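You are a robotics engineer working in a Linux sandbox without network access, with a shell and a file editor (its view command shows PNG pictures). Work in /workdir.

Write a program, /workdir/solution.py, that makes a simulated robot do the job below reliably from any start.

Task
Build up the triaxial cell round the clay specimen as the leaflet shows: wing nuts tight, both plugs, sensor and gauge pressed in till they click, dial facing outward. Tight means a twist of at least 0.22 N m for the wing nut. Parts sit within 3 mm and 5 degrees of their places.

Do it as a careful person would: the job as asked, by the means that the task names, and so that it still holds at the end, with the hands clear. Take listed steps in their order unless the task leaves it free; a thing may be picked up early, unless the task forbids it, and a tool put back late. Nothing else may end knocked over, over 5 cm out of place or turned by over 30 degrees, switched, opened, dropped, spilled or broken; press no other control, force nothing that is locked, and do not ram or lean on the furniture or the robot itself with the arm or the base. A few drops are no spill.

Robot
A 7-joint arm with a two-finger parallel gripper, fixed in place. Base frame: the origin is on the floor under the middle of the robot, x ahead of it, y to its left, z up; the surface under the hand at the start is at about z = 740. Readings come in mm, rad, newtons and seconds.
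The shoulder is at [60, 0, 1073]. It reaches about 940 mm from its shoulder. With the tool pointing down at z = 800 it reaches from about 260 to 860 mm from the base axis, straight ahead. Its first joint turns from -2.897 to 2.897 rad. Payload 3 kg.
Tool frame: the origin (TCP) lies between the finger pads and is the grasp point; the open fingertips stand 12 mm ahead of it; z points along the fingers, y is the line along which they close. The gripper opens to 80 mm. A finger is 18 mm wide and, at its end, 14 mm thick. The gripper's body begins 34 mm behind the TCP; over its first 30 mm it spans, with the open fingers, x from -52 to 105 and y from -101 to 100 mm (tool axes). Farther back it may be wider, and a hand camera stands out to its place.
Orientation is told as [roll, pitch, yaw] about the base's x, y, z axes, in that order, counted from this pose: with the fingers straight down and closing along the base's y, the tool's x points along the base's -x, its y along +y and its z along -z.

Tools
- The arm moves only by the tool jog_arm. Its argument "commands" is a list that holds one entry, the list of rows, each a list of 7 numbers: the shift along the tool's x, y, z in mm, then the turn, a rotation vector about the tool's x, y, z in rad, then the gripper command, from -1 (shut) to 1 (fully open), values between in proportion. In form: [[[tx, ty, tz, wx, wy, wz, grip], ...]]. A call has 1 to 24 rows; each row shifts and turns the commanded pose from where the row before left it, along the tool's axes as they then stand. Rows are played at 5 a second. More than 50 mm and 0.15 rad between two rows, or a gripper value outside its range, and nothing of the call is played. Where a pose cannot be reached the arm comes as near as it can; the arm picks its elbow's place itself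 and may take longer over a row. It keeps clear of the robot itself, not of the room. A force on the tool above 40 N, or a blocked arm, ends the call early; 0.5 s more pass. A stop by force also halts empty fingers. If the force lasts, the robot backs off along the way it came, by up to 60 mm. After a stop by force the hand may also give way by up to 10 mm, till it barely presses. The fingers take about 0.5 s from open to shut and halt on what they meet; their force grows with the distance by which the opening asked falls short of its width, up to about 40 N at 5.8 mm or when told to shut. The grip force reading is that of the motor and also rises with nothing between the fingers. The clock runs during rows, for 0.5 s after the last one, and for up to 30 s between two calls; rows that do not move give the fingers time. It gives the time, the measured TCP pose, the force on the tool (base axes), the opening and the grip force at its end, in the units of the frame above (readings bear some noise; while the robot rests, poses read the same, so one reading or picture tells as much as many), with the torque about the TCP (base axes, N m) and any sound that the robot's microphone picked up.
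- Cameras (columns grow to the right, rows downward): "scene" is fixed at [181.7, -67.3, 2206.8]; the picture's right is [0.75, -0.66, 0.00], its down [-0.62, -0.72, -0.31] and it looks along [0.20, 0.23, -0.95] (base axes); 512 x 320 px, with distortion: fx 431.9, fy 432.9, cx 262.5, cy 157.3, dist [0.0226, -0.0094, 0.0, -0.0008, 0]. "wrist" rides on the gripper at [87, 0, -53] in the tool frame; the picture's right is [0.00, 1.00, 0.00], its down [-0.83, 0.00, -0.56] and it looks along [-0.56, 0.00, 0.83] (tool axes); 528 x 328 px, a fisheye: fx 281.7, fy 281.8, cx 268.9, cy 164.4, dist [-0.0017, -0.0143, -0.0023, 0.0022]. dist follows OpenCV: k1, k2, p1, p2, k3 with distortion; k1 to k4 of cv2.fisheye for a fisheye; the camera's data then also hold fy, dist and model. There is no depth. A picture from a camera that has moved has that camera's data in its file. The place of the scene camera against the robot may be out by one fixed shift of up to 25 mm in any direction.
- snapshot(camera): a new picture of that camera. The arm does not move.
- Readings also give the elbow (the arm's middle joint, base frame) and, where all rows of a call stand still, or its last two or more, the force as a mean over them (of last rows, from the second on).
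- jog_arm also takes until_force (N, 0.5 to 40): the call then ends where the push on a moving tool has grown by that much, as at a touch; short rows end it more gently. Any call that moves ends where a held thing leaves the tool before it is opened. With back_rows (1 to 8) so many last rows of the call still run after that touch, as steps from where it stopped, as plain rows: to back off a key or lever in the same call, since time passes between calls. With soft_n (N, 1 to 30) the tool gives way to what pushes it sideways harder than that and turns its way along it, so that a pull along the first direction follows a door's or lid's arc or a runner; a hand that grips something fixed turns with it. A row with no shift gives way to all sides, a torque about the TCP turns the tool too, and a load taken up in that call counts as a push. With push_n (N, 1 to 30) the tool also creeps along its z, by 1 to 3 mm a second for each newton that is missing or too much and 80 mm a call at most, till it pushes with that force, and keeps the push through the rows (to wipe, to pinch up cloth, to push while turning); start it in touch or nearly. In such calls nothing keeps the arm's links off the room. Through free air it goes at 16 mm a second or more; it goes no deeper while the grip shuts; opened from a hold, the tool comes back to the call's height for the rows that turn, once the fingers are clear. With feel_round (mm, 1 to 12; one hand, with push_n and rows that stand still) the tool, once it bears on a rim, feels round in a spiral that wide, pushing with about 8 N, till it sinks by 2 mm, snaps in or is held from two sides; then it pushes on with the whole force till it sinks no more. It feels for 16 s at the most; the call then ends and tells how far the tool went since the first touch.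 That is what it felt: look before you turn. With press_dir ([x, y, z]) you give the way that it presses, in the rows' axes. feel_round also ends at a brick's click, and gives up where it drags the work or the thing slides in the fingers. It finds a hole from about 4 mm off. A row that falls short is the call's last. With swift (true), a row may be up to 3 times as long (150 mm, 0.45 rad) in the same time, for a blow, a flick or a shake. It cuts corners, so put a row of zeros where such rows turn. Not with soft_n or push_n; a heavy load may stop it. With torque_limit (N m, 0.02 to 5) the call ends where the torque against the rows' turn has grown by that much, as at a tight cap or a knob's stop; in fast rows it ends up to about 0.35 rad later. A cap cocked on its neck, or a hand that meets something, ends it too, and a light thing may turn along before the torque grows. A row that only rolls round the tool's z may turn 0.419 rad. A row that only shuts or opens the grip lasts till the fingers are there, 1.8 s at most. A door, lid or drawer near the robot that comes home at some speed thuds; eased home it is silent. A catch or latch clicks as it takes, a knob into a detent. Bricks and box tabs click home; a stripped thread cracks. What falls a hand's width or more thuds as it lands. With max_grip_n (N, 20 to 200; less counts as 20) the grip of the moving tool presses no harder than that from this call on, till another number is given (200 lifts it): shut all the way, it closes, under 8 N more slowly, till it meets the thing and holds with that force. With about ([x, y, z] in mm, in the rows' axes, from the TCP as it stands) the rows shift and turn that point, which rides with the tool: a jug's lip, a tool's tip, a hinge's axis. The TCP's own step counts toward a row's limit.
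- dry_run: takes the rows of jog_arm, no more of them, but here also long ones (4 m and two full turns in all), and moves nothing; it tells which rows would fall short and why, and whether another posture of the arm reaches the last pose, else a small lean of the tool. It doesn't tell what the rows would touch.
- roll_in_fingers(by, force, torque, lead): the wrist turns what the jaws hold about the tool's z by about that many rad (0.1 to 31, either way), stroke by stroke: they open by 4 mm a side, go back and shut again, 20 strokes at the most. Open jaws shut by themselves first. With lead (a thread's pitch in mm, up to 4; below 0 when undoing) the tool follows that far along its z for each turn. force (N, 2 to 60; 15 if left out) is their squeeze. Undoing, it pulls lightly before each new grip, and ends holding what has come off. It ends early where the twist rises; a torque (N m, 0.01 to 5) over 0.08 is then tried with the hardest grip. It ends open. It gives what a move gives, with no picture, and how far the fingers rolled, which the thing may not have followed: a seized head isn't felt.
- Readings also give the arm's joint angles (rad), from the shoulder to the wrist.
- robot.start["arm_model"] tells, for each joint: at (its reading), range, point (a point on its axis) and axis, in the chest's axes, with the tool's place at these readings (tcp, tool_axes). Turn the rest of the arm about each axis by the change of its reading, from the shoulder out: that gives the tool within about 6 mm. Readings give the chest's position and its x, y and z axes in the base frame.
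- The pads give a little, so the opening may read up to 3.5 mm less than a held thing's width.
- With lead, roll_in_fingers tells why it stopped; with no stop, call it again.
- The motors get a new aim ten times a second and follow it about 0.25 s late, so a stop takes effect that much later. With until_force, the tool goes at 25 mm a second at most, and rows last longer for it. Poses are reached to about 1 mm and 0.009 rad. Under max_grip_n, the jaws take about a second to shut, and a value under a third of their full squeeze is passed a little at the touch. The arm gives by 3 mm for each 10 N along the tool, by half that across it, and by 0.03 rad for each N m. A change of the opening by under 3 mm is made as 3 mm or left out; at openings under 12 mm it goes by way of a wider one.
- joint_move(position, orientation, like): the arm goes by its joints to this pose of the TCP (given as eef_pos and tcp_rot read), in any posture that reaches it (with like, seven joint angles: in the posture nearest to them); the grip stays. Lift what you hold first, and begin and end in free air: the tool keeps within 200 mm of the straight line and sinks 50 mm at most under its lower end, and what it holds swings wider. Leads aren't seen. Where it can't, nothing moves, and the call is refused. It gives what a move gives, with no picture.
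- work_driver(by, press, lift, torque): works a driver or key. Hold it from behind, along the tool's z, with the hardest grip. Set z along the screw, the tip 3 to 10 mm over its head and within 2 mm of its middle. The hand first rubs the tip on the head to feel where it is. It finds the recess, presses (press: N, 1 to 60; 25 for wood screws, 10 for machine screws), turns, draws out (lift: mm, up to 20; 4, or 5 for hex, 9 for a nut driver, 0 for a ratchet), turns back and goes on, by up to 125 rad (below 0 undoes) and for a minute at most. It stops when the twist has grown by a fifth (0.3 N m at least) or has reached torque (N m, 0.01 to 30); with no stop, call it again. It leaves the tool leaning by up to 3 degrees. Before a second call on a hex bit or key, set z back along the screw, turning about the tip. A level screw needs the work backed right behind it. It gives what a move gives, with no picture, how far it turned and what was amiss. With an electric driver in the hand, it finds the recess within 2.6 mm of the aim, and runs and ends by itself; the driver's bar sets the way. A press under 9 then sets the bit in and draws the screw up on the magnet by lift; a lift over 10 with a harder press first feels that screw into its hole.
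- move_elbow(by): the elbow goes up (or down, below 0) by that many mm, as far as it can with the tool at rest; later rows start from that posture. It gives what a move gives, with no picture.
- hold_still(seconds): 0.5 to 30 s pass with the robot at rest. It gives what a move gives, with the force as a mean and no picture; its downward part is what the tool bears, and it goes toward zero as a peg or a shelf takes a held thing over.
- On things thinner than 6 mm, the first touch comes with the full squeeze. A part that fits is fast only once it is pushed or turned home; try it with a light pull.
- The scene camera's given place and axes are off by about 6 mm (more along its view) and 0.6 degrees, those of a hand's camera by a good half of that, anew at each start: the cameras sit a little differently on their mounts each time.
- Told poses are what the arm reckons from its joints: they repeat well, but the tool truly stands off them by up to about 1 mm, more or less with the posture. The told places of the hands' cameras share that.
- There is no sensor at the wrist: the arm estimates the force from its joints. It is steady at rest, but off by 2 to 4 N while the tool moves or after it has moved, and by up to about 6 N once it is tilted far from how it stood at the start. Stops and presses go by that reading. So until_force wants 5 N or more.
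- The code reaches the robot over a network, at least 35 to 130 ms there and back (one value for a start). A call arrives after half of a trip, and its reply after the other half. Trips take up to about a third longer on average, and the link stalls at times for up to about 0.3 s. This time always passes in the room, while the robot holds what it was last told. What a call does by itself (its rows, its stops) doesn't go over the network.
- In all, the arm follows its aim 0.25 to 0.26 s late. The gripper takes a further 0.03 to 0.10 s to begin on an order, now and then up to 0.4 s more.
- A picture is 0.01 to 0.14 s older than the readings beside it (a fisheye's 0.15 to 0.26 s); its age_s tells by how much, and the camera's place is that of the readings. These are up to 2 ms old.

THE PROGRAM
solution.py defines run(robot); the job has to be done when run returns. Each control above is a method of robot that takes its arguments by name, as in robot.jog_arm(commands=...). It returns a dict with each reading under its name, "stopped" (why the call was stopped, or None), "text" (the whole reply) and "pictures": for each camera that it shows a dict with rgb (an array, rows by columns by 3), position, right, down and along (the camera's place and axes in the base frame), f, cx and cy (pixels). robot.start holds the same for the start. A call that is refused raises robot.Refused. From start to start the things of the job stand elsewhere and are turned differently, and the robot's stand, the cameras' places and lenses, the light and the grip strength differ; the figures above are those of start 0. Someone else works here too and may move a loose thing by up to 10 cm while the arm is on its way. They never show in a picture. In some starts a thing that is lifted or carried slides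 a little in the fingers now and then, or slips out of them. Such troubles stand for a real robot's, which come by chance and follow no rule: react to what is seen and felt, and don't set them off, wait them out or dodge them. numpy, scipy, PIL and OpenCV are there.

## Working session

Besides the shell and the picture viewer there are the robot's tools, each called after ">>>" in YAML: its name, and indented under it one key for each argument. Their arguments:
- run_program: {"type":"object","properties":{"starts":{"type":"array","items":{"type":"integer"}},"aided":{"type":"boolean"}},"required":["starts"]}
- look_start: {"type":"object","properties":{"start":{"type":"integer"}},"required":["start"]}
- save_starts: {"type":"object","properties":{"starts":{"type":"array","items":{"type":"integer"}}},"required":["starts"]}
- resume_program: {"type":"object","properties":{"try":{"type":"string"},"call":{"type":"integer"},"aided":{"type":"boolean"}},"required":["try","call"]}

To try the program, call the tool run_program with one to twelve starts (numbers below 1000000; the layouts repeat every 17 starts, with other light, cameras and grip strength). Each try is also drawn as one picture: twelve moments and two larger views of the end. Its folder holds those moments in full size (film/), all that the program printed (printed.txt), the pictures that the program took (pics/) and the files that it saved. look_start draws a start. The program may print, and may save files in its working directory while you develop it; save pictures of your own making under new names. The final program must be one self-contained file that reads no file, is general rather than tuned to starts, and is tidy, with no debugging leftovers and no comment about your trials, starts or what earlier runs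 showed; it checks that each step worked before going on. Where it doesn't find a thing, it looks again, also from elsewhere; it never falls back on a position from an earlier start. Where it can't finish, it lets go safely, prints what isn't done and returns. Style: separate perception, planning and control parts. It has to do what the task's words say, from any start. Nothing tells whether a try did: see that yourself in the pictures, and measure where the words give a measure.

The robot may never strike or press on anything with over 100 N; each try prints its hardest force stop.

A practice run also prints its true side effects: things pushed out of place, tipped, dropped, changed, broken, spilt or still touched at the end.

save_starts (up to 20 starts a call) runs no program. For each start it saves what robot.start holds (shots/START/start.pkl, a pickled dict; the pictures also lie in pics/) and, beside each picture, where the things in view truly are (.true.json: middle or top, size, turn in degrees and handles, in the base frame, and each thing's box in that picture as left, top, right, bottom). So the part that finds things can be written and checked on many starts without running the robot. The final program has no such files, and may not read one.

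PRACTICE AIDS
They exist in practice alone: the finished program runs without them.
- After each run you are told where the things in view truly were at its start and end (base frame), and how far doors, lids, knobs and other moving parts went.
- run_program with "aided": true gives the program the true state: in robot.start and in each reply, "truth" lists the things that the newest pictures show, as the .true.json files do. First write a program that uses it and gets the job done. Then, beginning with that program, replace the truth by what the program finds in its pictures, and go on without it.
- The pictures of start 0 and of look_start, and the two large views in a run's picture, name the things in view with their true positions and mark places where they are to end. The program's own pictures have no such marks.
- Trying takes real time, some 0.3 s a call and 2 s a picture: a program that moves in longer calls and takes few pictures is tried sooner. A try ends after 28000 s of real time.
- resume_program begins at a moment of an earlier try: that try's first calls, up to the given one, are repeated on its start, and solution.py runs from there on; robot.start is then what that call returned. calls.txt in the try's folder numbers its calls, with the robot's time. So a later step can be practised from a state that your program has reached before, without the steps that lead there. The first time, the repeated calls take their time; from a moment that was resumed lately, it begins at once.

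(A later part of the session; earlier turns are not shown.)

```bash
cd /workdir; cat src/s00_header.py src/s10_geometry.py src/s20_parts.py src/s25_hand.py
```

```text
"""Builds up a triaxial cell round a clay specimen, as its leaflet shows."""

import contextlib
import functools
import itertools
import math

import cv2
import numpy as np
from scipy.spatial.transform import Rotation


# ============================================================================
# Geometry: frames and simple solids (mm, rad)
# ============================================================================

X_AXIS, Y_AXIS, UP = np.eye(3)


def unit(v):
    v = np.asarray(v, float)
    return v / (np.linalg.norm(v, axis=-1, keepdims=True) + 1e-12)


def wrap(angle, period=2 * math.pi):
    return (angle + period / 2) % period - period / 2


def frame(place=(0, 0, 0), axes=None):
    T = np.eye(4)
    T[:3, 3] = place
    if axes is not None:
        T[:3, :3] = axes
    return T


def shift(x=0.0, y=0.0, z=0.0):
    return frame((x, y, z))


def turn(vector):
    return frame(axes=cv2.Rodrigues(np.asarray(vector, float))[0])


def turn_x(angle):
    return turn((angle, 0, 0))


def turn_y(angle):
    return turn((0, angle, 0))


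def turn_z(angle):
    return turn((0, 0, angle))


def inverse(T):
    return frame(-T[:3, :3].T @ T[:3, 3], T[:3, :3].T)


def apply(T, points):
    return np.asarray(points, float) @ T[:3, :3].T + T[:3, 3]


def turn_vector(R):
    return Rotation.from_matrix(R[:3, :3]).as_rotvec()


def angle_between(a, b):
    return math.acos(float(np.clip(unit(a) @ unit(b), -1, 1)))


def heading(vector):
    return math.atan2(vector[1], vector[0])


def nudged(T, twist):
    """T shifted by twist[:3] and turned about its own origin by twist[3:], in base axes."""
    return frame(T[:3, 3] + twist[:3], turn(twist[3:])[:3, :3] @ T[:3, :3])


def raised(T, height):
    return shift(z=height) @ T


def between(A, B, share):
    """The pose that lies this share of the straight way from A to B."""
    rotation = turn_vector(A[:3, :3].T @ B[:3, :3])
    axes = Rotation.from_matrix(A[:3, :3]) * Rotation.from_rotvec(share * rotation)
    return frame(A[:3, 3] + share * (B[:3, 3] - A[:3, 3]), axes.as_matrix())


def gap(A, B):
    """Distance and angle between two poses."""
    return (float(np.linalg.norm(A[:3, 3] - B[:3, 3])),
            float(np.linalg.norm(turn_vector(A[:3, :3].T @ B[:3, :3]))))


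def circle(count):
    angles = (np.arange(count) + 0.5) * 2 * math.pi / count
    return np.c_[np.cos(angles), np.sin(angles), np.zeros(count)]


def disk(radius):
    size = int(radius + 0.5)
    return (np.hypot(*np.mgrid[-size:size + 1, -size:size + 1]) <= radius + 0.3).astype(np.uint8)


def midpoints(a, b, spacing):
    count = max(1, round(np.linalg.norm(np.subtract(b, a)) / spacing))
    return np.add(a, np.outer((np.arange(count) + 0.5) / count, np.subtract(b, a)))


def slab_span(offset, slope, low, high):
    """Range of t in which low <= offset + t * slope <= high."""
    slope = np.where(np.abs(slope) < 1e-9, 1e-9, slope)
    first, second = (low - offset) / slope, (high - offset) / slope
    return np.minimum(first, second), np.maximum(first, second)


def round_span(origins, rays, radius):
    """Range of t in which |origin + t * ray| <= radius."""
    a = (rays * rays).sum(-1) + 1e-12
    b = (origins * rays).sum(-1)
    disc = b * b - a * ((origins * origins).sum(-1) - radius ** 2)
    root = np.sqrt(np.maximum(disc, 0))
    return np.where(disc > 0, (-b - root) / a, np.inf), (-b + root) / a


class Rod:
    """A solid cylinder along the z of its frame."""

    def __init__(self, radius, low, high, at=None, paint=None):
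        self.radius, self.low, self.high, self.paint = radius, low, high, paint
        self.at = np.eye(4) if at is None else at
        self.into = inverse(self.at)

    def distance(self, points):
        p = apply(self.into, points)
        side = np.hypot(p[..., 0], p[..., 1]) - self.radius
        ends = np.maximum(self.low - p[..., 2], p[..., 2] - self.high)
        return np.hypot(np.maximum(side, 0), np.maximum(ends, 0)) + np.minimum(np.maximum(side, ends), 0)

    def span(self, origins, rays, inset):
        o, d = apply(self.into, origins), rays @ self.at[:3, :3]
        near, far = round_span(o[..., :2], d[..., :2], self.radius - inset)
        enter, leave = slab_span(o[..., 2], d[..., 2], self.low + inset, self.high - inset)
        return np.maximum(near, enter), np.minimum(far, leave)

    def skin(self, spacing):
        levels = np.linspace(self.low, self.high, 2 + int((self.high - self.low) / spacing))
        rings = [(self.radius, z) for z in levels]
        rings += [(r, z) for r in np.arange(self.radius - spacing, 0, -spacing) for z in (self.low, self.high)]
        return apply(self.at, np.vstack([r * circle(6 + int(6.3 * r / spacing)) + z * UP for r, z in rings]))


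class Prism:
    """A convex polygon (counter-clockwise) drawn out along the z of its frame."""

    def __init__(self, corners, low, high, at=None, paint=None):
        self.corners = np.c_[np.asarray(corners, float), np.zeros(len(corners))]
        self.low, self.high, self.paint = low, high, paint
        self.at = np.eye(4) if at is None else at
        self.into = inverse(self.at)
        self.sides = unit(np.cross(np.roll(self.corners, -1, 0) - self.corners, UP))
        self.normals = np.vstack([self.sides, UP, -UP])
        self.offsets = np.r_[(self.sides * self.corners).sum(1), high, -low]

    def distance(self, points):
        return (apply(self.into, points) @ self.normals.T - self.offsets).max(-1)

    def span(self, origins, rays, inset):
        room = self.offsets - inset - apply(self.into, origins) @ self.normals.T
        slope = rays @ self.at[:3, :3] @ self.normals.T
        t = room / np.where(np.abs(slope) < 1e-9, 1e-9, slope)
        return np.where(slope < -1e-9, t, -np.inf).max(-1), np.where(slope >= -1e-9, t, np.inf).min(-1)

    def skin(self, spacing):
        rim = np.vstack([self.corners] + [midpoints(a, b, spacing) for a, b
                                          in zip(self.corners, np.roll(self.corners, -1, 0))])
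        levels = np.linspace(self.low, self.high, 2 + int((self.high - self.low) / spacing))
        low, high = self.corners.min(0), self.corners.max(0)
        grid = np.mgrid[low[0]:high[0]:spacing, low[1]:high[1]:spacing, 0:1].reshape(3, -1).T
        lid = grid[(grid @ self.sides.T <= self.offsets[:-2]).all(1)]
        return apply(self.at, np.vstack([lid + self.low * UP, lid + self.high * UP] + [rim + z * UP for z in levels]))

    def creases(self, spacing):
        rows = []
        for k, (a, b) in enumerate(zip(self.corners, np.roll(self.corners, -1, 0))):
            for z, cap in ((self.low, -UP), (self.high, UP)):
                rows += [(p + z * UP, unit(b - a), self.sides[k], cap, RIDGE) for p in midpoints(a, b, spacing)]
            kind = RIDGE if self.sides[k] @ self.sides[k - 1] < 0.7 else SMOOTH
            rows += [(p, UP, self.sides[k], self.sides[k - 1], kind)
                     for p in midpoints(a + self.low * UP, a + self.high * UP, spacing)]
        return rows

    def spots(self, spacing):
        """Points on the faces, away from their edges, with the faces' normals."""
        low, high = self.corners.min(0), self.corners.max(0)
        grid = np.mgrid[low[0]:high[0]:spacing, low[1]:high[1]:spacing, 0:1].reshape(3, -1).T
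        lid = grid[(grid @ self.sides.T <= self.offsets[:-2] - 1.5).all(1)]
        return [(p + z * UP, normal) for p in lid for z, normal in ((self.low, -UP), (self.high, UP))]

    def solids(self):
        return [self]

    def horizon(self, eye, spacing):
        return []


def block(x, y, z, at=None, paint=None):
    """A box from three (low, high) pairs."""
    return Prism([(x[0], y[0]), (x[1], y[0]), (x[1], y[1]), (x[0], y[1])], z[0], z[1], at, paint)


RIDGE, GROOVE, SMOOTH = range(3)


class Turned:
    """A body of revolution from its (radius, z) profile, with the material on the left."""

    def __init__(self, profile, at=None, paint=None, solid=True):
        self.profile, self.paint, self.solid = np.asarray(profile, float), paint, solid
        self.at = np.eye(4) if at is None else at
        steps = unit(np.diff(self.profile, axis=0))
        self.normals = np.c_[steps[:, 1], -steps[:, 0]]

    def creases(self, spacing):
        rows = []
        for (radius, z), before, after in zip(self.profile[1:-1], self.normals[:-1], self.normals[1:]):
            kind = RIDGE if before[0] * after[1] - before[1] * after[0] >= 0 else GROOVE
            for out in circle(max(12, round(2 * math.pi * radius / spacing))):
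                rows.append((radius * out + z * UP, np.cross(UP, out), before[0] * out + before[1] * UP,
                             after[0] * out + after[1] * UP, kind))
        return rows

    def spots(self, spacing):
        return [(radius * out + z * UP, normal[0] * out + normal[1] * UP)
                for a, b, normal in zip(self.profile, self.profile[1:], self.normals) if np.linalg.norm(b - a) > 3
                for radius, z in midpoints(a, b, spacing) for out in circle(2 + int(6.3 * radius / spacing))]

    def barrels(self):
        return [(a[0], a[1], b[1]) for a, b in zip(self.profile, self.profile[1:]) if a[0] == b[0] and b[1] > a[1]]

    def solids(self):
        return [Rod(r, low, high, self.at, self.paint) for r, low, high in self.barrels()] if self.solid else []

    def horizon(self, eye, spacing):
        """The lines along which the sight grazes the barrels: (points, direction) in this body's frame."""
        lines, away = [], max(math.hypot(eye[0], eye[1]), 1e-6)
        for radius, low, high in self.barrels():
            if away > radius and high - low > 2.5:
                for side in (-1, 1):
                    angle = heading(eye) + side * math.acos(radius / away)
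                    foot = radius * np.array([math.cos(angle), math.sin(angle), 0])
                    points = midpoints(foot + low * UP, foot + high * UP, spacing)
                    lines.append((points, np.tile(UP, (len(points), 1))))
        return lines


class Ball:
    """A sphere round the origin of its frame."""

    def __init__(self, radius, paint=None):
        self.radius, self.paint, self.at = radius, paint, np.eye(4)

    def distance(self, points):
        return np.linalg.norm(points, axis=-1) - self.radius

    def span(self, origins, rays, inset):
        return round_span(origins, rays, self.radius - inset)

    def skin(self, spacing):
        return np.vstack([self.radius * (math.cos(a) * circle(16) + math.sin(a) * UP) for a in np.linspace(-1.5, 1.5, 9)])

    def creases(self, spacing):
        return []

    def spots(self, spacing):
        return [(point, unit(point)) for point in self.skin(spacing) if point[2] > 0.75 * self.radius]

    def solids(self):
        return [self]

    def horizon(self, eye, spacing):
        """A polished ball vanishes where it mirrors the bench. What shows is the line where it mirrors the horizon."""
        normals = unit(unit(eye) + circle(24))
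        return [(self.radius * normals, unit(np.roll(normals, -1, 0) - np.roll(normals, 1, 0)))]


class Mark(Turned):
    """A circle on a face that looks along z: a hole's rim or a painted spot."""

    def __init__(self, radius, z, at=None, paint=None):
        super().__init__([(radius + 0.01, z), (radius, z), (0, z)], at, paint, solid=False)
        self.bulk = Rod(radius + 1, z - 0.5, z + 0.5, at)


class Shape:
    """A rigid thing made of pieces. It tells which edges show from a place and how far points are from it."""

    def __init__(self, pieces, spacing=2.0, hull=None):
        self.pieces, self.spacing = pieces, spacing
        self.solids = [solid for piece in pieces for solid in piece.solids()]
        self.hull = hull or self.solids
        marks = [piece for piece in pieces if isinstance(piece, Mark)]
        rows = [(apply(piece.at, p), *(np.array([t, a, b]) @ piece.at[:3, :3].T), kind)
                for piece in pieces for p, t, a, b, kind in piece.creases(spacing)]
        self.creases = [np.array(column) for column in zip(*rows)]
        rows = [(apply(piece.at, p), piece.at[:3, :3] @ normal, piece.paint)
                for piece in pieces if piece.paint for p, normal in piece.spots(1.5 * spacing)
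                if not any(mark is not piece and mark.bulk.distance(apply(piece.at, p)) < 0 for mark in marks)]
        self.spots = [np.array(column) for column in zip(*rows)]
        self.skin = np.vstack([solid.skin(min(3.0, 1.3 * spacing)) for solid in self.hull])
        self.lumps = [solid.skin(2 * spacing) for solid in self.hull]
        self.middle = (self.skin.min(0) + self.skin.max(0)) / 2
        self.size = float(np.linalg.norm(self.skin - self.middle, axis=1).max())

    def distance(self, points):
        return np.min([solid.distance(points) for solid in self.hull], axis=0)

    def hides(self, points, eye, inset=0.35):
        hidden = np.zeros(len(points), bool)
        for solid in self.solids:
            enter, leave = solid.span(points, eye - points, inset)
            hidden |= (enter < leave) & (leave > 0) & (enter < 1)
        return hidden

    def outline(self, eye):
        """Points on the edges that show from the eye, and the edges' directions, in the shape's frame."""
        points, tangents = [], []
        if self.creases:
            p, t, first, second, kind = self.creases
            facing = (((eye - p) * first).sum(1) > 0).astype(int) + (((eye - p) * second).sum(1) > 0)
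            shows = np.choose(kind, [facing > 0, facing == 2, facing == 1])
            points.append(p[shows])
            tangents.append(t[shows])
        for piece in self.pieces:
            for p, t in piece.horizon(apply(inverse(piece.at), eye), self.spacing):
                points.append(apply(piece.at, p))
                tangents.append(t @ piece.at[:3, :3].T)
        points, tangents = np.vstack(points), np.vstack(tangents)
        shows = ~self.hides(points, eye)
        return points[shows], tangents[shows]

    def coat(self, eye):
        """Painted points that face the eye, and their paints."""
        points, normals, paints = self.spots
        shows = ((unit(eye - points) * normals).sum(1) > 0.45) & ~self.hides(points, eye)
        return points[shows], paints[shows]
# ============================================================================
# The kit: shapes and sizes. A part's z is up when it is fitted, and 0 is its foot.
# ============================================================================

TABLE_Z = 740.0
PLATE_TOP, BOSS_TOP, PEDESTAL_TOP, ROD_TOP, PORT_TOP = 22.0, 34.0, 50.0, 193.0, 38.0
ROD_PLACES = [(x * 53.03, y * 53.03) for x, y in ((1, 1), (-1, -1), (-1, 1), (1, -1))]
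PORT_PLACES = {"red plug": (55.0, -116.0), "gauge": (0.0, -116.0), "sensor": (-55.0, -116.0)}
HEAD_UNDER, HEAD_TOP, BUSH_TOP, VENT_PLACE = 6.0, 18.0, 46.0, (0.0, -37.0)
RING_THICK, DISC_THICK, WALL_HEIGHT = 5.0, 7.0, 145.0
RACK_TOP, RAIL_TOP = 24.0, 17.0
RACK_HOLES = [(-105.0, 6.4), (-55.0, 3.5), (-5.0, 4.5), (55.0, 4.5), (115.0, 4.5)]
ON_ITS_BACK = turn_x(math.pi / 2)
ACROSS = frame(axes=np.array([[0.0, 0.0, 1.0], [1.0, 0.0, 0.0], [0.0, 1.0, 0.0]]))


def drum(radius, low, high, paint, at=None):
    return Turned([(0, low), (radius, low), (radius, high), (0, high)], at, paint)


def knob(radius, low, high, bevel, paint, at=None):
    return Turned([(0, low), (radius, low), (radius, high - bevel), (radius - bevel, high), (0, high)], at, paint)


def tube(inner, outer, height, paint):
    return Turned([(inner, 0), (outer, 0), (outer, height), (inner, height), (inner, 0), (outer, 0)], None, paint, False)


class Pipe(Rod):
    """The bulk of a tube, for keeping clear of it."""

    def __init__(self, inner, outer, height):
        super().__init__(outer, 0, height)
        self.inner = inner

    def distance(self, points):
        return np.maximum(super().distance(points), self.inner - np.hypot(points[..., 0], points[..., 1]))

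    def skin(self, spacing):
        levels = np.linspace(0, self.high, 2 + int(self.high / 12))
        radii = np.linspace(self.inner, self.radius, 2 + int((self.radius - self.inner) / spacing))
        return np.vstack([r * circle(int(6.3 * r / spacing)) + z * UP for r in radii for z in levels])


def base_shape():
    pieces = [Turned([(88, 0), (88, PLATE_TOP - 2), (86, PLATE_TOP), (45, PLATE_TOP), (45, BOSS_TOP - 3), (42, BOSS_TOP),
                      (19, BOSS_TOP), (19, PEDESTAL_TOP - 1), (18, PEDESTAL_TOP), (0, PEDESTAL_TOP)], paint="grey"),
              block((-77.2, 77.2), (-140, -92.5), (0, 22.5), paint="grey")]
    pieces += [Turned([(3.9, PLATE_TOP), (3.9, ROD_TOP - 0.5), (0, ROD_TOP - 0.5)], shift(*place))
               for place in ROD_PLACES]
    for place, paint in zip(PORT_PLACES.values(), ("red", "black", "blue")):
        at = shift(*place)
        pieces += [Turned([(8.9, 22.5), (8.9, PORT_TOP - 0.3), (0, PORT_TOP - 0.3)], at, "brass"),
                   Mark(3.8, PORT_TOP - 0.3, at), Mark(15.85, 22.5, at, paint)]
    steps = [Rod(86, 0, PLATE_TOP), Rod(42, 0, BOSS_TOP), Rod(18, 0, PEDESTAL_TOP)]
    return Shape(pieces, 3.0, hull=steps + [solid for piece in pieces for solid in piece.solids()])


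def head_shape():
    corners = [(x * 54 + 11.8 * math.cos(a), y * 54 + 11.8 * math.sin(a))
               for k, (x, y) in enumerate(((1, 1), (-1, 1), (-1, -1), (1, -1)))
               for a in np.linspace(0, math.pi / 2, 6) + k * math.pi / 2]
    plate = Prism(corners, HEAD_UNDER, HEAD_TOP, paint="blue")
    bush = Turned([(17, HEAD_TOP), (16, HEAD_TOP), (16, BUSH_TOP), (0, BUSH_TOP)], paint="brass")
    holes = [Mark(4.3, HEAD_TOP, shift(*place)) for place in ROD_PLACES]
    holes += [Mark(5.8, BUSH_TOP), Mark(2.95, HEAD_TOP, shift(*VENT_PLACE))]
    return Shape([plate, bush] + holes, 2.5, hull=[plate, Rod(46, 0, HEAD_UNDER)] + bush.solids())


def nut_shape():
    wing = [(8, 1.8), (9.9, 1.8), (22.8, 12.4), (22.5, 21.2), (19.8, 23.8), (12.9, 22.9), (8.1, 12)]
    wings = [Prism(wing, -2.1, 2.1, turn_z(a) @ ON_ITS_BACK, "grey") for a in (0, math.pi)]
    return Shape([drum(9.5, 0, 12, "grey"), Mark(4.5, 12), Mark(4.5, 0, turn_x(math.pi))] + wings, 1.5)


def hexagon(radius, low, high, paint):
    return Prism([(radius * math.cos(k * math.pi / 3), radius * math.sin(k * math.pi / 3)) for k in range(6)],
                 low, high, paint=paint)


def gauge_shape():
    """The dial looks along -y."""
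    case = Turned([(0, -11), (23, -11), (24.9, -9), (24.9, 9), (23, 11), (0, 11)], shift(z=53.6) @ ON_ITS_BACK, "black")
    stem, neck = drum(3.75, 0, 11, "brass"), hexagon(7.6, 11, 30, "brass")
    return Shape([stem, neck, case, Mark(21, 11, case.at, "white")], 1.5, hull=stem.solids() + [neck, Rod(25, -11, 11, case.at)])


def rack_shape():
    return Shape([block((-134.9, 134.9), (-25.9, 25.9), (0, RACK_TOP), paint="wood")]
                 + [Mark(radius, RACK_TOP, shift(x)) for x, radius in RACK_HOLES], 2.5)


def tray_shape():
    rails = [block((x - 3.9, x + 3.9), (-60, 60), (7.6, RAIL_TOP), paint="wood") for x in (25, 85)]
    return Shape([block((-119.9, 119.9), (-61.9, 61.9), (0, 7.6), paint="wood")] + rails, 3.0)


def leaflet_shape():
    """A card that stands like a tent and faces -y; the origin is the middle of its front foot."""
    sheet = block((-210, 210), (0, 297), (-2, 0), shift(z=3.6) @ turn_x(math.radians(60.3)), "white")
    return Shape([sheet], 6.0, hull=[Prism([(0, 0), (300, 0), (148, 263), (-1, 4)], -210, 210, ACROSS)])


SHAPES = {
    "base": base_shape(),
    "ring": Shape([tube(46.1, 56.9, RING_THICK, "red")], 3.0, hull=[Pipe(46, 57, RING_THICK)]),
    "disc": Shape([drum(19, 0, DISC_THICK, "white")]),
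    "specimen": Shape([drum(18.9, 0, 75.8, "wood")]),
    "cap": Shape([drum(18.9, 0, 20, "brass"), Mark(6.9, 20)]),
    "ball": Shape([Ball(7.0, "steel")]),
    "wall": Shape([tube(46.9, 52, WALL_HEIGHT, "glass")], 3.0, hull=[Pipe(47, 52, WALL_HEIGHT)]),
    "head": head_shape(),
    "nut": nut_shape(),
    "ram": Shape([drum(5.6, 0, 61, None), knob(11, 61, 76, 1.6, "grey")], 1.5),
    "vent plug": Shape([drum(2.5, 0, 8, "brass"), knob(7.95, 8, 26, 1.5, "yellow")], 1.2),
    "red plug": Shape([drum(3.75, 0, 11, "brass"), knob(9.5, 11, 37, 2, "red")], 1.5),
    "sensor": Shape([drum(3.75, 0, 11, "brass"), drum(7, 11, 20, None), knob(10.9, 20, 63.5, 2, "blue")], 1.5),
    "gauge": gauge_shape(),
    "holder": Shape([drum(15.6, 0, 12, "black"), drum(8.9, 12, 16, "black"), Mark(4.4, 16)]),
    "rack": rack_shape(),
    "tray": tray_shape(),
    "leaflet": leaflet_shape(),
}


class Thing:
    """One thing on the bench, with the pose it is believed to have."""

    def __init__(self, kind, pose):
        self.kind, self.shape, self.pose = kind, SHAPES[kind], pose

    @property
    def middle(self):
        return apply(self.pose, self.shape.middle)

    @property
    def upright(self):
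        return self.pose[2, 2] > 0.9
# ============================================================================
# The hand: its poses and its bulk, in the tool's frame
# ============================================================================

FINGERS_DOWN = frame(axes=np.diag([-1.0, 1.0, -1.0]))
TIP_AHEAD = 12.2
ALONGSIDE = frame(axes=np.array([[0.0, 1.0, 0.0], [0.0, 0.0, 1.0], [1.0, 0.0, 0.0]]))
FINGER_SOLIDS = [block((-9, 9), (0, 14.3), (-6.3, TIP_AHEAD)),
                 Prism([(7.5, -6), (17.5, -22), (25.5, -22), (14.5, -6)], -10.5, 10.5, ACROSS),
                 block((-10.5, 10.5), (17, 26), (-35, -22))]
FINGER_OUTLINE = [block((-9, 9), (0, 14.3), (-6.3, 9.4))] + FINGER_SOLIDS[1:]
HAND_SOLIDS = [Prism([(-34, -21), (-34, 21), (-95, 32), (-135, 32), (-135, -32), (-95, -32)], -104, 104, ALONGSIDE),
               block((-53, -25), (-18, 18), (-97, -56)),
               Prism([(-61, 91), (-82, 107), (-118, 30), (-106, 30)], -15, 15, ALONGSIDE),
               Prism([(-50, 97), (-76, 114), (-97, 91), (-97, 70), (-63, 72)], -16, 16, ALONGSIDE),
               block((-37, 37), (-91, 0), (-162, -116)),
               Rod(46, -297, -116)]
WRIST_SOLIDS = [Rod(52, -130, 130, ON_ITS_BACK), block((-88, 0), (-46, 46), (-46, 70))]
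FOREARM_SOLIDS = [block((-60, 60), (-125, 125), (-260, 0)), Rod(70, -420, -200)]


def tool_pose(place, yaw, lean=0.0, roll=0.0):
    """Fingers down, the camera on the side away from the heading yaw; lean tips the fingers toward that heading."""
    return frame(place) @ turn_z(yaw) @ turn_x(roll) @ turn_y(-lean) @ FINGERS_DOWN


def pose_of(reading):
    return frame(reading["eef_pos"], Rotation.from_euler("xyz", reading["tcp_rot"]).as_matrix()) @ FINGERS_DOWN


def orientation_of(pose):
    return Rotation.from_matrix((pose @ FINGERS_DOWN)[:3, :3]).as_euler("xyz")


def cloud(solids, spacing):
    return np.vstack([solid.skin(spacing) for solid in solids])


def finger_points(opening):
    one = FINGER_POINTS + (0, opening / 2, 0)
    return np.vstack([one, one * (1, -1, 1)])


FINGER_POINTS, HAND_POINTS = cloud(FINGER_SOLIDS, 4.5), cloud(HAND_SOLIDS, 12.0)
FOREARM_POINTS, WRIST_POINTS = cloud(FOREARM_SOLIDS, 40.0), cloud(WRIST_SOLIDS, 25.0)
```

```bash
cd /workdir; cat src/s30_picture.py src/s32_fit.py
```

```text
# ============================================================================
# Perception, 1: the wrist camera and its pictures
# ============================================================================

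class Camera:
    """The wrist camera: its fisheye lens, its seat on the hand and the colour that it gives to grey."""

    def __init__(self, shot, tool):
        self.focal, self.centre = np.array([shot["f"], shot["fy"]]), np.array([shot["cx"], shot["cy"]])
        self.bend, self.size = np.r_[np.array(shot["dist"])[::-1], 1.0], np.array(shot["rgb"].shape[1::-1])
        axes = Rotation.from_matrix(np.c_[shot["right"], shot["down"], shot["along"]]).as_matrix()
        self.told = self.mount = inverse(tool) @ frame(shot["position"], axes)
        self.grey = np.median(shot["rgb"].reshape(-1, 3), axis=0).astype(np.float32)

    def pixels(self, points):
        """Where points, given in the camera's frame, show."""
        off_axis = np.hypot(points[..., 0], points[..., 1]) + 1e-9
        angle = np.arctan2(off_axis, points[..., 2])
        scale = angle * np.polyval(self.bend, np.minimum(angle, 1.3) ** 2) / off_axis
        return points[..., :2] * scale[..., None] * self.focal + self.centre

    def rays(self, pixels):
        flat = (np.asarray(pixels, float) - self.centre) / self.focal
        bent = np.linalg.norm(flat, axis=-1, keepdims=True) + 1e-12
        angle = bent
        for _ in range(6):
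            angle = bent / np.polyval(self.bend, angle ** 2)
        return np.concatenate([flat / bent * np.sin(angle), np.cos(angle)], -1)

    def tints(self, tones, standout):
        """Red, green and blue as logarithms against the bench's grey, and how much the place stands out."""
        return np.concatenate([np.log(np.maximum(np.exp(tones) - 17, 1) / (self.grey + 8)), standout[..., None]], -1)

    def hand_mask(self, opening):
        """Which pixels look past the hand."""
        mask = np.zeros(self.size[::-1], np.uint8)
        cv2.circle(mask, tuple(map(int, self.centre)), int(1.03 * self.focal[0]), 1, -1)
        for solid in FINGER_OUTLINE:
            for side in (1, -1):
                points = (solid.skin(4.0) + (0, opening / 2, 0)) * (1, side, 1)
                pixels = self.pixels(apply(inverse(self.mount), points))
                cv2.fillConvexPoly(mask, cv2.convexHull(np.rint(pixels).astype(np.int32)), 0)
        return cv2.erode(mask, np.ones((7, 7), np.uint8), borderValue=0)


def sample(image, pixels, method=cv2.INTER_LINEAR):
    """The image's values at pixels given as an array of any shape."""
    flat = np.asarray(pixels, np.float32).reshape(-1, 2)
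    padded = np.zeros((len(flat) // 512 + 1, 512, 2), np.float32)
    padded.reshape(-1, 2)[:len(flat)] = flat
    values = cv2.remap(image, padded, None, method, borderMode=cv2.BORDER_CONSTANT)
    return values.reshape((-1,) + image.shape[2:])[:len(flat)].reshape(np.shape(pixels)[:-1] + image.shape[2:])


def edge_field(tones, floor):
    """Edges as vectors of their doubled direction, about 1 long where they stand well over the floor."""
    dx, dy = (cv2.Sobel(tones, cv2.CV_32F, *order, scale=1 / 8) for order in ((1, 0), (0, 1)))
    xx, yy, xy = (cv2.transform(product, np.full((1, 3), 1 / 3)) for product in (dx * dx, dy * dy, dx * dy))
    return cv2.merge([(xx - yy) / (xx + yy + floor ** 2), 2 * xy / (xx + yy + floor ** 2)])


def doubled(normals):
    return np.stack([normals[..., 0] ** 2 - normals[..., 1] ** 2, 2 * normals[..., 0] * normals[..., 1]], -1)


# For each paint: log(red / green) and log(blue / green), how far they stray, and its lightness against the bench.
PAINTS = {"red": (0.97, -0.17, 0.2, -3, 3), "blue": (-0.35, 0.5, 0.15, -3, 3), "yellow": (0.19, -1.25, 0.2, -3, 3),
          "brass": (0.21, -0.66, 0.1, -3, 3), "wood": (0.33, -0.38, 0.09, -3, 3), "grey": (0.0, 0.0, 0.09, -3, 3),
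          "white": (0.04, -0.09, 0.1, 0.2, 3), "black": (0.0, 0.0, 0.15, -3, -0.3), "glass": (-0.07, 0.01, 0.03, -3, 3),
          "steel": (0.0, 0.0, 0.1, -3, 3)}


def likeness(tints, paint):
    """From 0 to 1, how much these tints look like the paint, which may be thinned with grey at its edges."""
    red, blue, stray, darkest, lightest = PAINTS[paint]
    light = tints[..., 1]
    a, b = tints[..., 0] - light, tints[..., 2] - light
    strength = np.clip((a * red + b * blue) / (red ** 2 + blue ** 2 + 1e-9), 0.7, 1.1)
    hue = np.exp(-((a - strength * red) ** 2 + (b - strength * blue) ** 2) / (2 * stray ** 2))
    shade = np.clip(0.5 + np.minimum(light - darkest, lightest - light) / 0.25, 0, 1)
    return hue * shade * (tints[..., 3] if paint == "steel" else 1)


class Picture:
    """One picture of the wrist camera, with the pose that the tool had and the thing that it held."""

    def __init__(self, camera, rgb, tool, opening, load=None):
        self.camera, self.tool, self.opening, self.load = camera, tool, opening, load
        self.rgb = rgb
        self.tones = np.log(cv2.GaussianBlur(rgb.astype(np.float32), (0, 0), 0.7) + 25)
        self.floor = 0.012 + 3 * float(np.median(np.abs(np.diff(self.tones[::4], axis=1))))
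        self.edges = edge_field(self.tones, self.floor)
        contrast = self.tones[..., 1] - np.log(cv2.medianBlur(np.ascontiguousarray(rgb[..., 1]), 71) + 25.0)
        self.standout = np.clip(np.maximum(contrast - 0.02, -contrast - 0.25) / 0.12, 0, 1).astype(np.float32)
        self.softened = {}

    def free(self):
        return self.camera.hand_mask(self.opening)

    @property
    def pose(self):
        return self.tool @ self.camera.mount

    @property
    def eye(self):
        return self.pose[:3, 3]

    def project(self, points):
        return self.camera.pixels(apply(inverse(self.pose), points))

    def shows(self, pixels):
        return sample(self.free, pixels, cv2.INTER_NEAREST) > 0

    def tints_at(self, pixels):
        return self.camera.tints(sample(self.tones, pixels), sample(self.standout, pixels))

    def grain(self, point):
        """How many millimetres a pixel spans at the point."""
        return float(np.linalg.norm(self.eye - point) / self.camera.focal[0])

    def soft_edges(self, pixels):
        """The edges, spread over about so many pixels."""
        width = max(1, round(2 * pixels)) / 2
        if width not in self.softened:
            self.softened[width] = cv2.GaussianBlur(self.edges * self.free[..., None], (0, 0), width)
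        return self.softened[width]

    def slopes(self, points):
        """How the pixels of the points move as the points move along x, y and z."""
        pixels = self.project(points[:, None] + 0.05 * np.eye(4, 3))
        return np.swapaxes(pixels[:, :3] - pixels[:, 3:], 1, 2) / 0.05

    def edge_offsets(self, pixels, normals, reach):
        """How far along each normal the likeliest edge lies, and how clear it is."""
        steps = np.arange(-reach - 1, reach + 1.01, 0.5)
        line = pixels[:, None] + normals[:, None] * steps[:, None]
        along = normals[:, None, ::-1] * (-1, 1)
        profile = sum(sample(self.tones, line + side * along, cv2.INTER_CUBIC) for side in (-1, 0, 1)) / 3
        slope = np.sqrt(((profile[:, 2:] - profile[:, :-2]) ** 2).mean(2))
        before, middle, after, steps = slope[:, :-2], slope[:, 1:-1], slope[:, 2:], steps[2:-2]
        merit = np.sqrt(middle) * (middle >= np.maximum(before, after)) * np.exp(-(steps / reach) ** 2)
        best = np.arange(len(pixels)), merit.argmax(1)
        a, b, c = before[best], middle[best], after[best]
        offsets = steps[best[1]] + 0.25 * np.clip((a - c) / (a - 2 * b + c - 1e-9), -1, 1)
        return offsets, (merit[best] > 0) * b ** 2 / (b ** 2 + self.floor ** 2)
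# ============================================================================
# Perception, 2: fitting shapes to the edges in pictures
# ============================================================================

# How far a thing may lie from where it was thought to be: along x, y and z in mm, then about them in rad.
ON_A_LEVEL = np.array([30.0, 30.0, 1e-3, 1e-5, 1e-5, 1.0])
ANYHOW = np.array([30.0, 30.0, 2.0, 0.3, 0.3, 1.0])


class Outline:
    """The edges of a thing, as far as they should show in a picture."""

    def __init__(self, picture, thing, others=()):
        self.picture = picture
        points, tangents = thing.shape.outline(apply(inverse(thing.pose), picture.eye))
        points, tangents = apply(thing.pose, points), tangents @ thing.pose[:3, :3].T
        pixels = picture.project(points)
        shows = picture.shows(pixels) & ~hidden(points, picture, thing, others)
        self.share = float(shows.mean()) if len(shows) else 0.0
        self.measure(points[shows], tangents[shows])

    def measure(self, points, tangents):
        self.points, self.pixels = points, self.picture.project(points)
        self.flow = self.picture.slopes(points)
        self.normals = unit(np.einsum("nij,nj->ni", self.flow, tangents))[:, ::-1] * (-1, 1)
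        self.slopes = np.einsum("ni,nij->nj", self.normals, self.flow)

    def agreement(self, pixels=None):
        """For each point, up to 1 where the picture has an edge that runs the same way."""
        return (sample(self.picture.edges, self.pixels if pixels is None else pixels) * doubled(self.normals)).sum(-1)

    def runs(self):
        """The root of the agreement on each short run of the outline, which may lie a little off as a whole."""
        if not len(self.points):
            return np.zeros(0)
        slack = min(1.3, 0.6 / self.picture.grain(self.points[0])) * np.vstack([np.zeros(3), circle(8)])[:, None, :2]
        firsts = np.arange(0, len(self.points), 8)
        runs = np.add.reduceat(self.agreement(self.pixels + slack), firsts, axis=1) / 8
        runs = np.sign(runs) * np.sqrt(np.abs(runs))
        return runs[runs.sum(1).argmax()]

    def comb(self, shifts, blur):
        """The summed agreement for each of many small shifts of the thing, with the edges blurred by so many mm."""
        if not len(self.points):
            return np.zeros(len(shifts))
        every = slice(None, None, 1 + len(self.points) // 150)
        edges = self.picture.soft_edges(blur / self.picture.grain(self.points.mean(0)))
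        pixels = self.pixels[every] + np.einsum("nij,mj->mni", self.flow[every], shifts)
        return (sample(edges, pixels) * doubled(self.normals[every])).sum(-1).mean(1) * len(self.points)

    def leverage(self, pivot):
        """How far each point moves across its edge, in pixels, for a shift of the thing and a turn about the pivot."""
        return np.c_[self.slopes, np.cross(self.points - pivot, self.slopes)]


class FingerOutline(Outline):
    """The edges of the two fingers."""

    LINES = [((8.8, 9.3, 7), (8.8, 9.3, -4)), ((8.8, 14.25, 7), (8.8, 14.25, -4)), ((8.8, 2, 9.4), (8.8, 13.2, 9.4)),
             ((9.55, 16.2, -8), (9.55, 23.4, -19)), ((9.55, 8.5, -8), (9.55, 15.6, -19)), ((6, 7.9, -6.2), (-6, 7.9, -6.2))]

    def __init__(self, picture):
        self.picture = picture
        rows = [((p + (0, picture.opening / 2, 0)) * side, unit(np.subtract(b, a)) * side)
                for side in ((1, 1, 1), (1, -1, 1)) for a, b in self.LINES for p in midpoints(a, b, 1.1)]
        points, tangents = map(np.array, zip(*rows))
        self.measure(apply(picture.tool, points), tangents @ picture.tool[:3, :3].T)


def hidden(points, picture, thing, others):
    """Which points of the thing lie behind one of the others, or behind what the hand holds."""
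    eye = picture.eye
    behind, sight = np.zeros(len(points), bool), thing.middle - eye
    for other in [*others, picture.load or thing]:
        nearest = eye + sight * np.clip((other.middle - eye) @ sight / (sight @ sight), 0, 1)
        if other is not thing and np.linalg.norm(other.middle - nearest) < other.shape.size + thing.shape.size:
            into = inverse(other.pose)
            behind |= other.shape.hides(apply(into, points), apply(into, eye))
    return behind


def robust_step(rows, offsets, weights, reach, stiffness, pull):
    """The change that best explains the offsets, when stray ones count little and a prior pulls on it."""
    change = np.zeros(len(pull))
    for _ in range(4):
        trust = 2.5 * weights / (1 + ((offsets - rows @ change) / max(0.5, reach / 3)) ** 2) ** 2
        change = np.linalg.solve(rows.T @ (rows * trust[:, None]) + stiffness, rows.T @ (trust * offsets) + stiffness @ pull)
    return change


def twist_between(A, B):
    return np.r_[B[:3, 3] - A[:3, 3], turn_vector(B[:3, :3] @ A[:3, :3].T)]


def settle(thing, pictures, others=(), spread=ON_A_LEVEL, axes=np.eye(3), reaches=(4, 3, 2, 1.5, 1.5)):
    """Moves the thing till its outline lies on the edges in the pictures."""
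    into = np.kron(np.eye(2), axes.T) / spread[:, None]
    centred = frame(thing.shape.middle)
    first = thing.pose @ centred
    for reach in reaches:
        outlines = [o for o in (Outline(picture, thing, others) for picture in pictures) if len(o.points)]
        if not outlines:
            break
        offsets, weights = np.hstack([o.picture.edge_offsets(o.pixels, o.normals, reach) for o in outlines])
        rows, now = np.vstack([o.leverage(thing.middle) for o in outlines]), thing.pose @ centred
        change = robust_step(rows, offsets, weights, reach, into.T @ into, twist_between(now, first))
        thing.pose = nudged(now, change) @ inverse(centred)
    return thing


def comb(thing, pictures, others, turns, span, step, keep=1):
    """Tries the thing at all shifts within the span and at all these turns. Gives the best few, as new things."""
    steps = np.arange(-round(span / step), round(span / step) + 1) * step
    shifts = np.array([(x, y, 0) for x in steps for y in steps])
    trials, merits = [], []
    for angle in turns:
        trial = Thing(thing.kind, frame(thing.middle) @ turn_z(angle) @ frame(-thing.middle) @ thing.pose)
        outlines = [Outline(picture, trial, [other for other in others if other is not thing]) for picture in pictures]
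        weights = [1 / picture.grain(thing.middle) for picture in pictures]
        merit = np.dot(weights, [outline.comb(shifts, 0.7 * step) for outline in outlines])
        merit /= 20 + np.dot(weights, [len(outline.points) for outline in outlines])
        trial.pose = frame(shifts[merit.argmax()]) @ trial.pose
        trials.append(trial)
        merits.append(merit.max())
    merits = np.array(merits)
    peaks = np.flatnonzero(merits >= np.maximum(np.roll(merits, 1), np.roll(merits, -1)))
    return [trials[k] for k in peaks[np.argsort(-merits[peaks])][:keep]]


def coat_in(picture, thing, others):
    """The tints that the picture has where the thing's painted spots should show, and these spots' paints."""
    points, paints = thing.shape.coat(apply(inverse(thing.pose), picture.eye))
    points = apply(thing.pose, points)
    pixels = picture.project(points)
    shows = picture.shows(pixels) & ~hidden(points, picture, thing, others)
    return picture.tints_at(pixels[shows]), paints[shows]


class Evidence:
    """How well pictures bear out a thing's edges and its paints, each from 0 to 1, and how much of it they show.

    Faint edges all round count for more than one strong edge.
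    """

    def __init__(self, thing, pictures, others=()):
        outlines = [Outline(picture, thing, others) for picture in pictures]
        self.seen, self.edges, self.paint = sum(outline.share for outline in outlines), 0.0, 0.0
        if self.seen > 0.1:
            runs = [outline.runs() for outline in outlines]
            weights = np.repeat([1 / picture.grain(thing.middle) for picture in pictures], list(map(len, runs)))
            self.edges = max(0.0, float(np.average(np.concatenate(runs), weights=weights))) ** 2
            tints, paints = map(np.concatenate, zip(*(coat_in(picture, thing, others) for picture in pictures)))
            weights = {paint: (paints == paint).sum() ** 0.25 for paint in set(paints)}
            self.paint = sum(weight * float(likeness(tints[paints == paint], paint).mean())
                             for paint, weight in weights.items()) / (1e-6 + sum(weights.values()))

    @property
    def merit(self):
        return self.edges * (0.4 + 0.6 * self.paint) * min(1.0, self.seen / 1.5)


def tilted(thing, pictures, others):
    """The thing as it would be if it leaned on something, where the pictures clearly bear that out; else the thing."""
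    best, merit = thing, 1.15 * Evidence(thing, pictures, others).merit
    others = [other for other in others if other is not thing]
    for roll in (-0.35, 0.0, 0.35):
        pose = thing.pose @ turn_z(roll)
        trial = Thing(thing.kind, raised(pose, TABLE_Z - apply(pose, thing.shape.skin)[:, 2].min()))
        trial = comb(trial, pictures[:3], others, (-0.25, 0.0, 0.25), 6, 1.5)[0]
        evidence = Evidence(settle(trial, pictures, others, ANYHOW, reaches=(4, 4, 3, 3, 2, 1.5)), pictures, others)
        lowest = apply(trial.pose, trial.shape.skin)[:, 2].min() - TABLE_Z
        if evidence.merit > merit and abs(lowest) < 2.5 and angle_between(trial.pose[2, :3], thing.pose[2, :3]) > 0.1:
            best, merit = trial, evidence.merit
    return best


def best_views(thing, pictures, count=4):
    """The pictures that show the thing largest and most from above."""
    def worth(picture):
        sight = picture.eye - thing.middle
        corners = apply(thing.pose, thing.shape.skin[::len(thing.shape.skin) // 12])
        return picture.shows(picture.project(corners)).mean() * sight[2] / (sight @ sight)
    return [picture for picture in sorted(pictures, key=worth)[:-count - 1:-1] if worth(picture) > 0]


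def align_fingers(camera, pictures):
    """A first correction of the camera's seat: the shift that lays the fingers' outlines on their edges."""
    shifts = np.mgrid[-12:12.1:0.75, -12:12.1:0.75, -14:14.1:2].reshape(3, -1).T
    merit = -0.001 * (shifts ** 2).sum(1)
    for picture in pictures:
        outline = FingerOutline(picture)
        seen = camera.pixels(apply(inverse(picture.pose), outline.points) - shifts[:, None])
        merit += outline.agreement(seen).mean(1)
    camera.mount = camera.mount @ frame(shifts[merit.argmax()])


def calibrate(camera, finger_pictures, sightings, things, reaches=(4, 3, 2, 1.5, 1.5)):
    """Finds the camera's seat on the hand, together with the places of things seen in several pictures."""
    spread = np.r_[[4.0] * 3, [0.01] * 3, np.tile(ON_A_LEVEL, len(sightings))]
    for reach in reaches:
        seen = [(FingerOutline(picture), None) for picture in finger_pictures]
        seen += [(Outline(picture, thing, things), k) for k, (thing, views) in enumerate(sightings) for picture in views]
        blocks, found = [], []
        for outline, k in seen:
            rows, pose = np.zeros((len(outline.points), len(spread))), outline.picture.pose
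            rows[:, :6] = -outline.leverage(pose[:3, 3]) @ np.kron(np.eye(2), pose[:3, :3])
            if k is not None:
                rows[:, 6 * k + 6:6 * k + 12] = outline.leverage(sightings[k][0].pose[:3, 3])
            blocks.append(rows)
            found.append(outline.picture.edge_offsets(outline.pixels, outline.normals, reach))
        pull = np.r_[twist_between(np.eye(4), inverse(camera.mount) @ camera.told), np.zeros(len(spread) - 6)]
        change = robust_step(np.vstack(blocks), *np.hstack(found), reach, np.diag(spread ** -2.0), pull).reshape(-1, 6)
        camera.mount = camera.mount @ nudged(np.eye(4), change[0])
        for (thing, _), twist in zip(sightings, change[1:]):
            thing.pose = nudged(thing.pose, twist)
```

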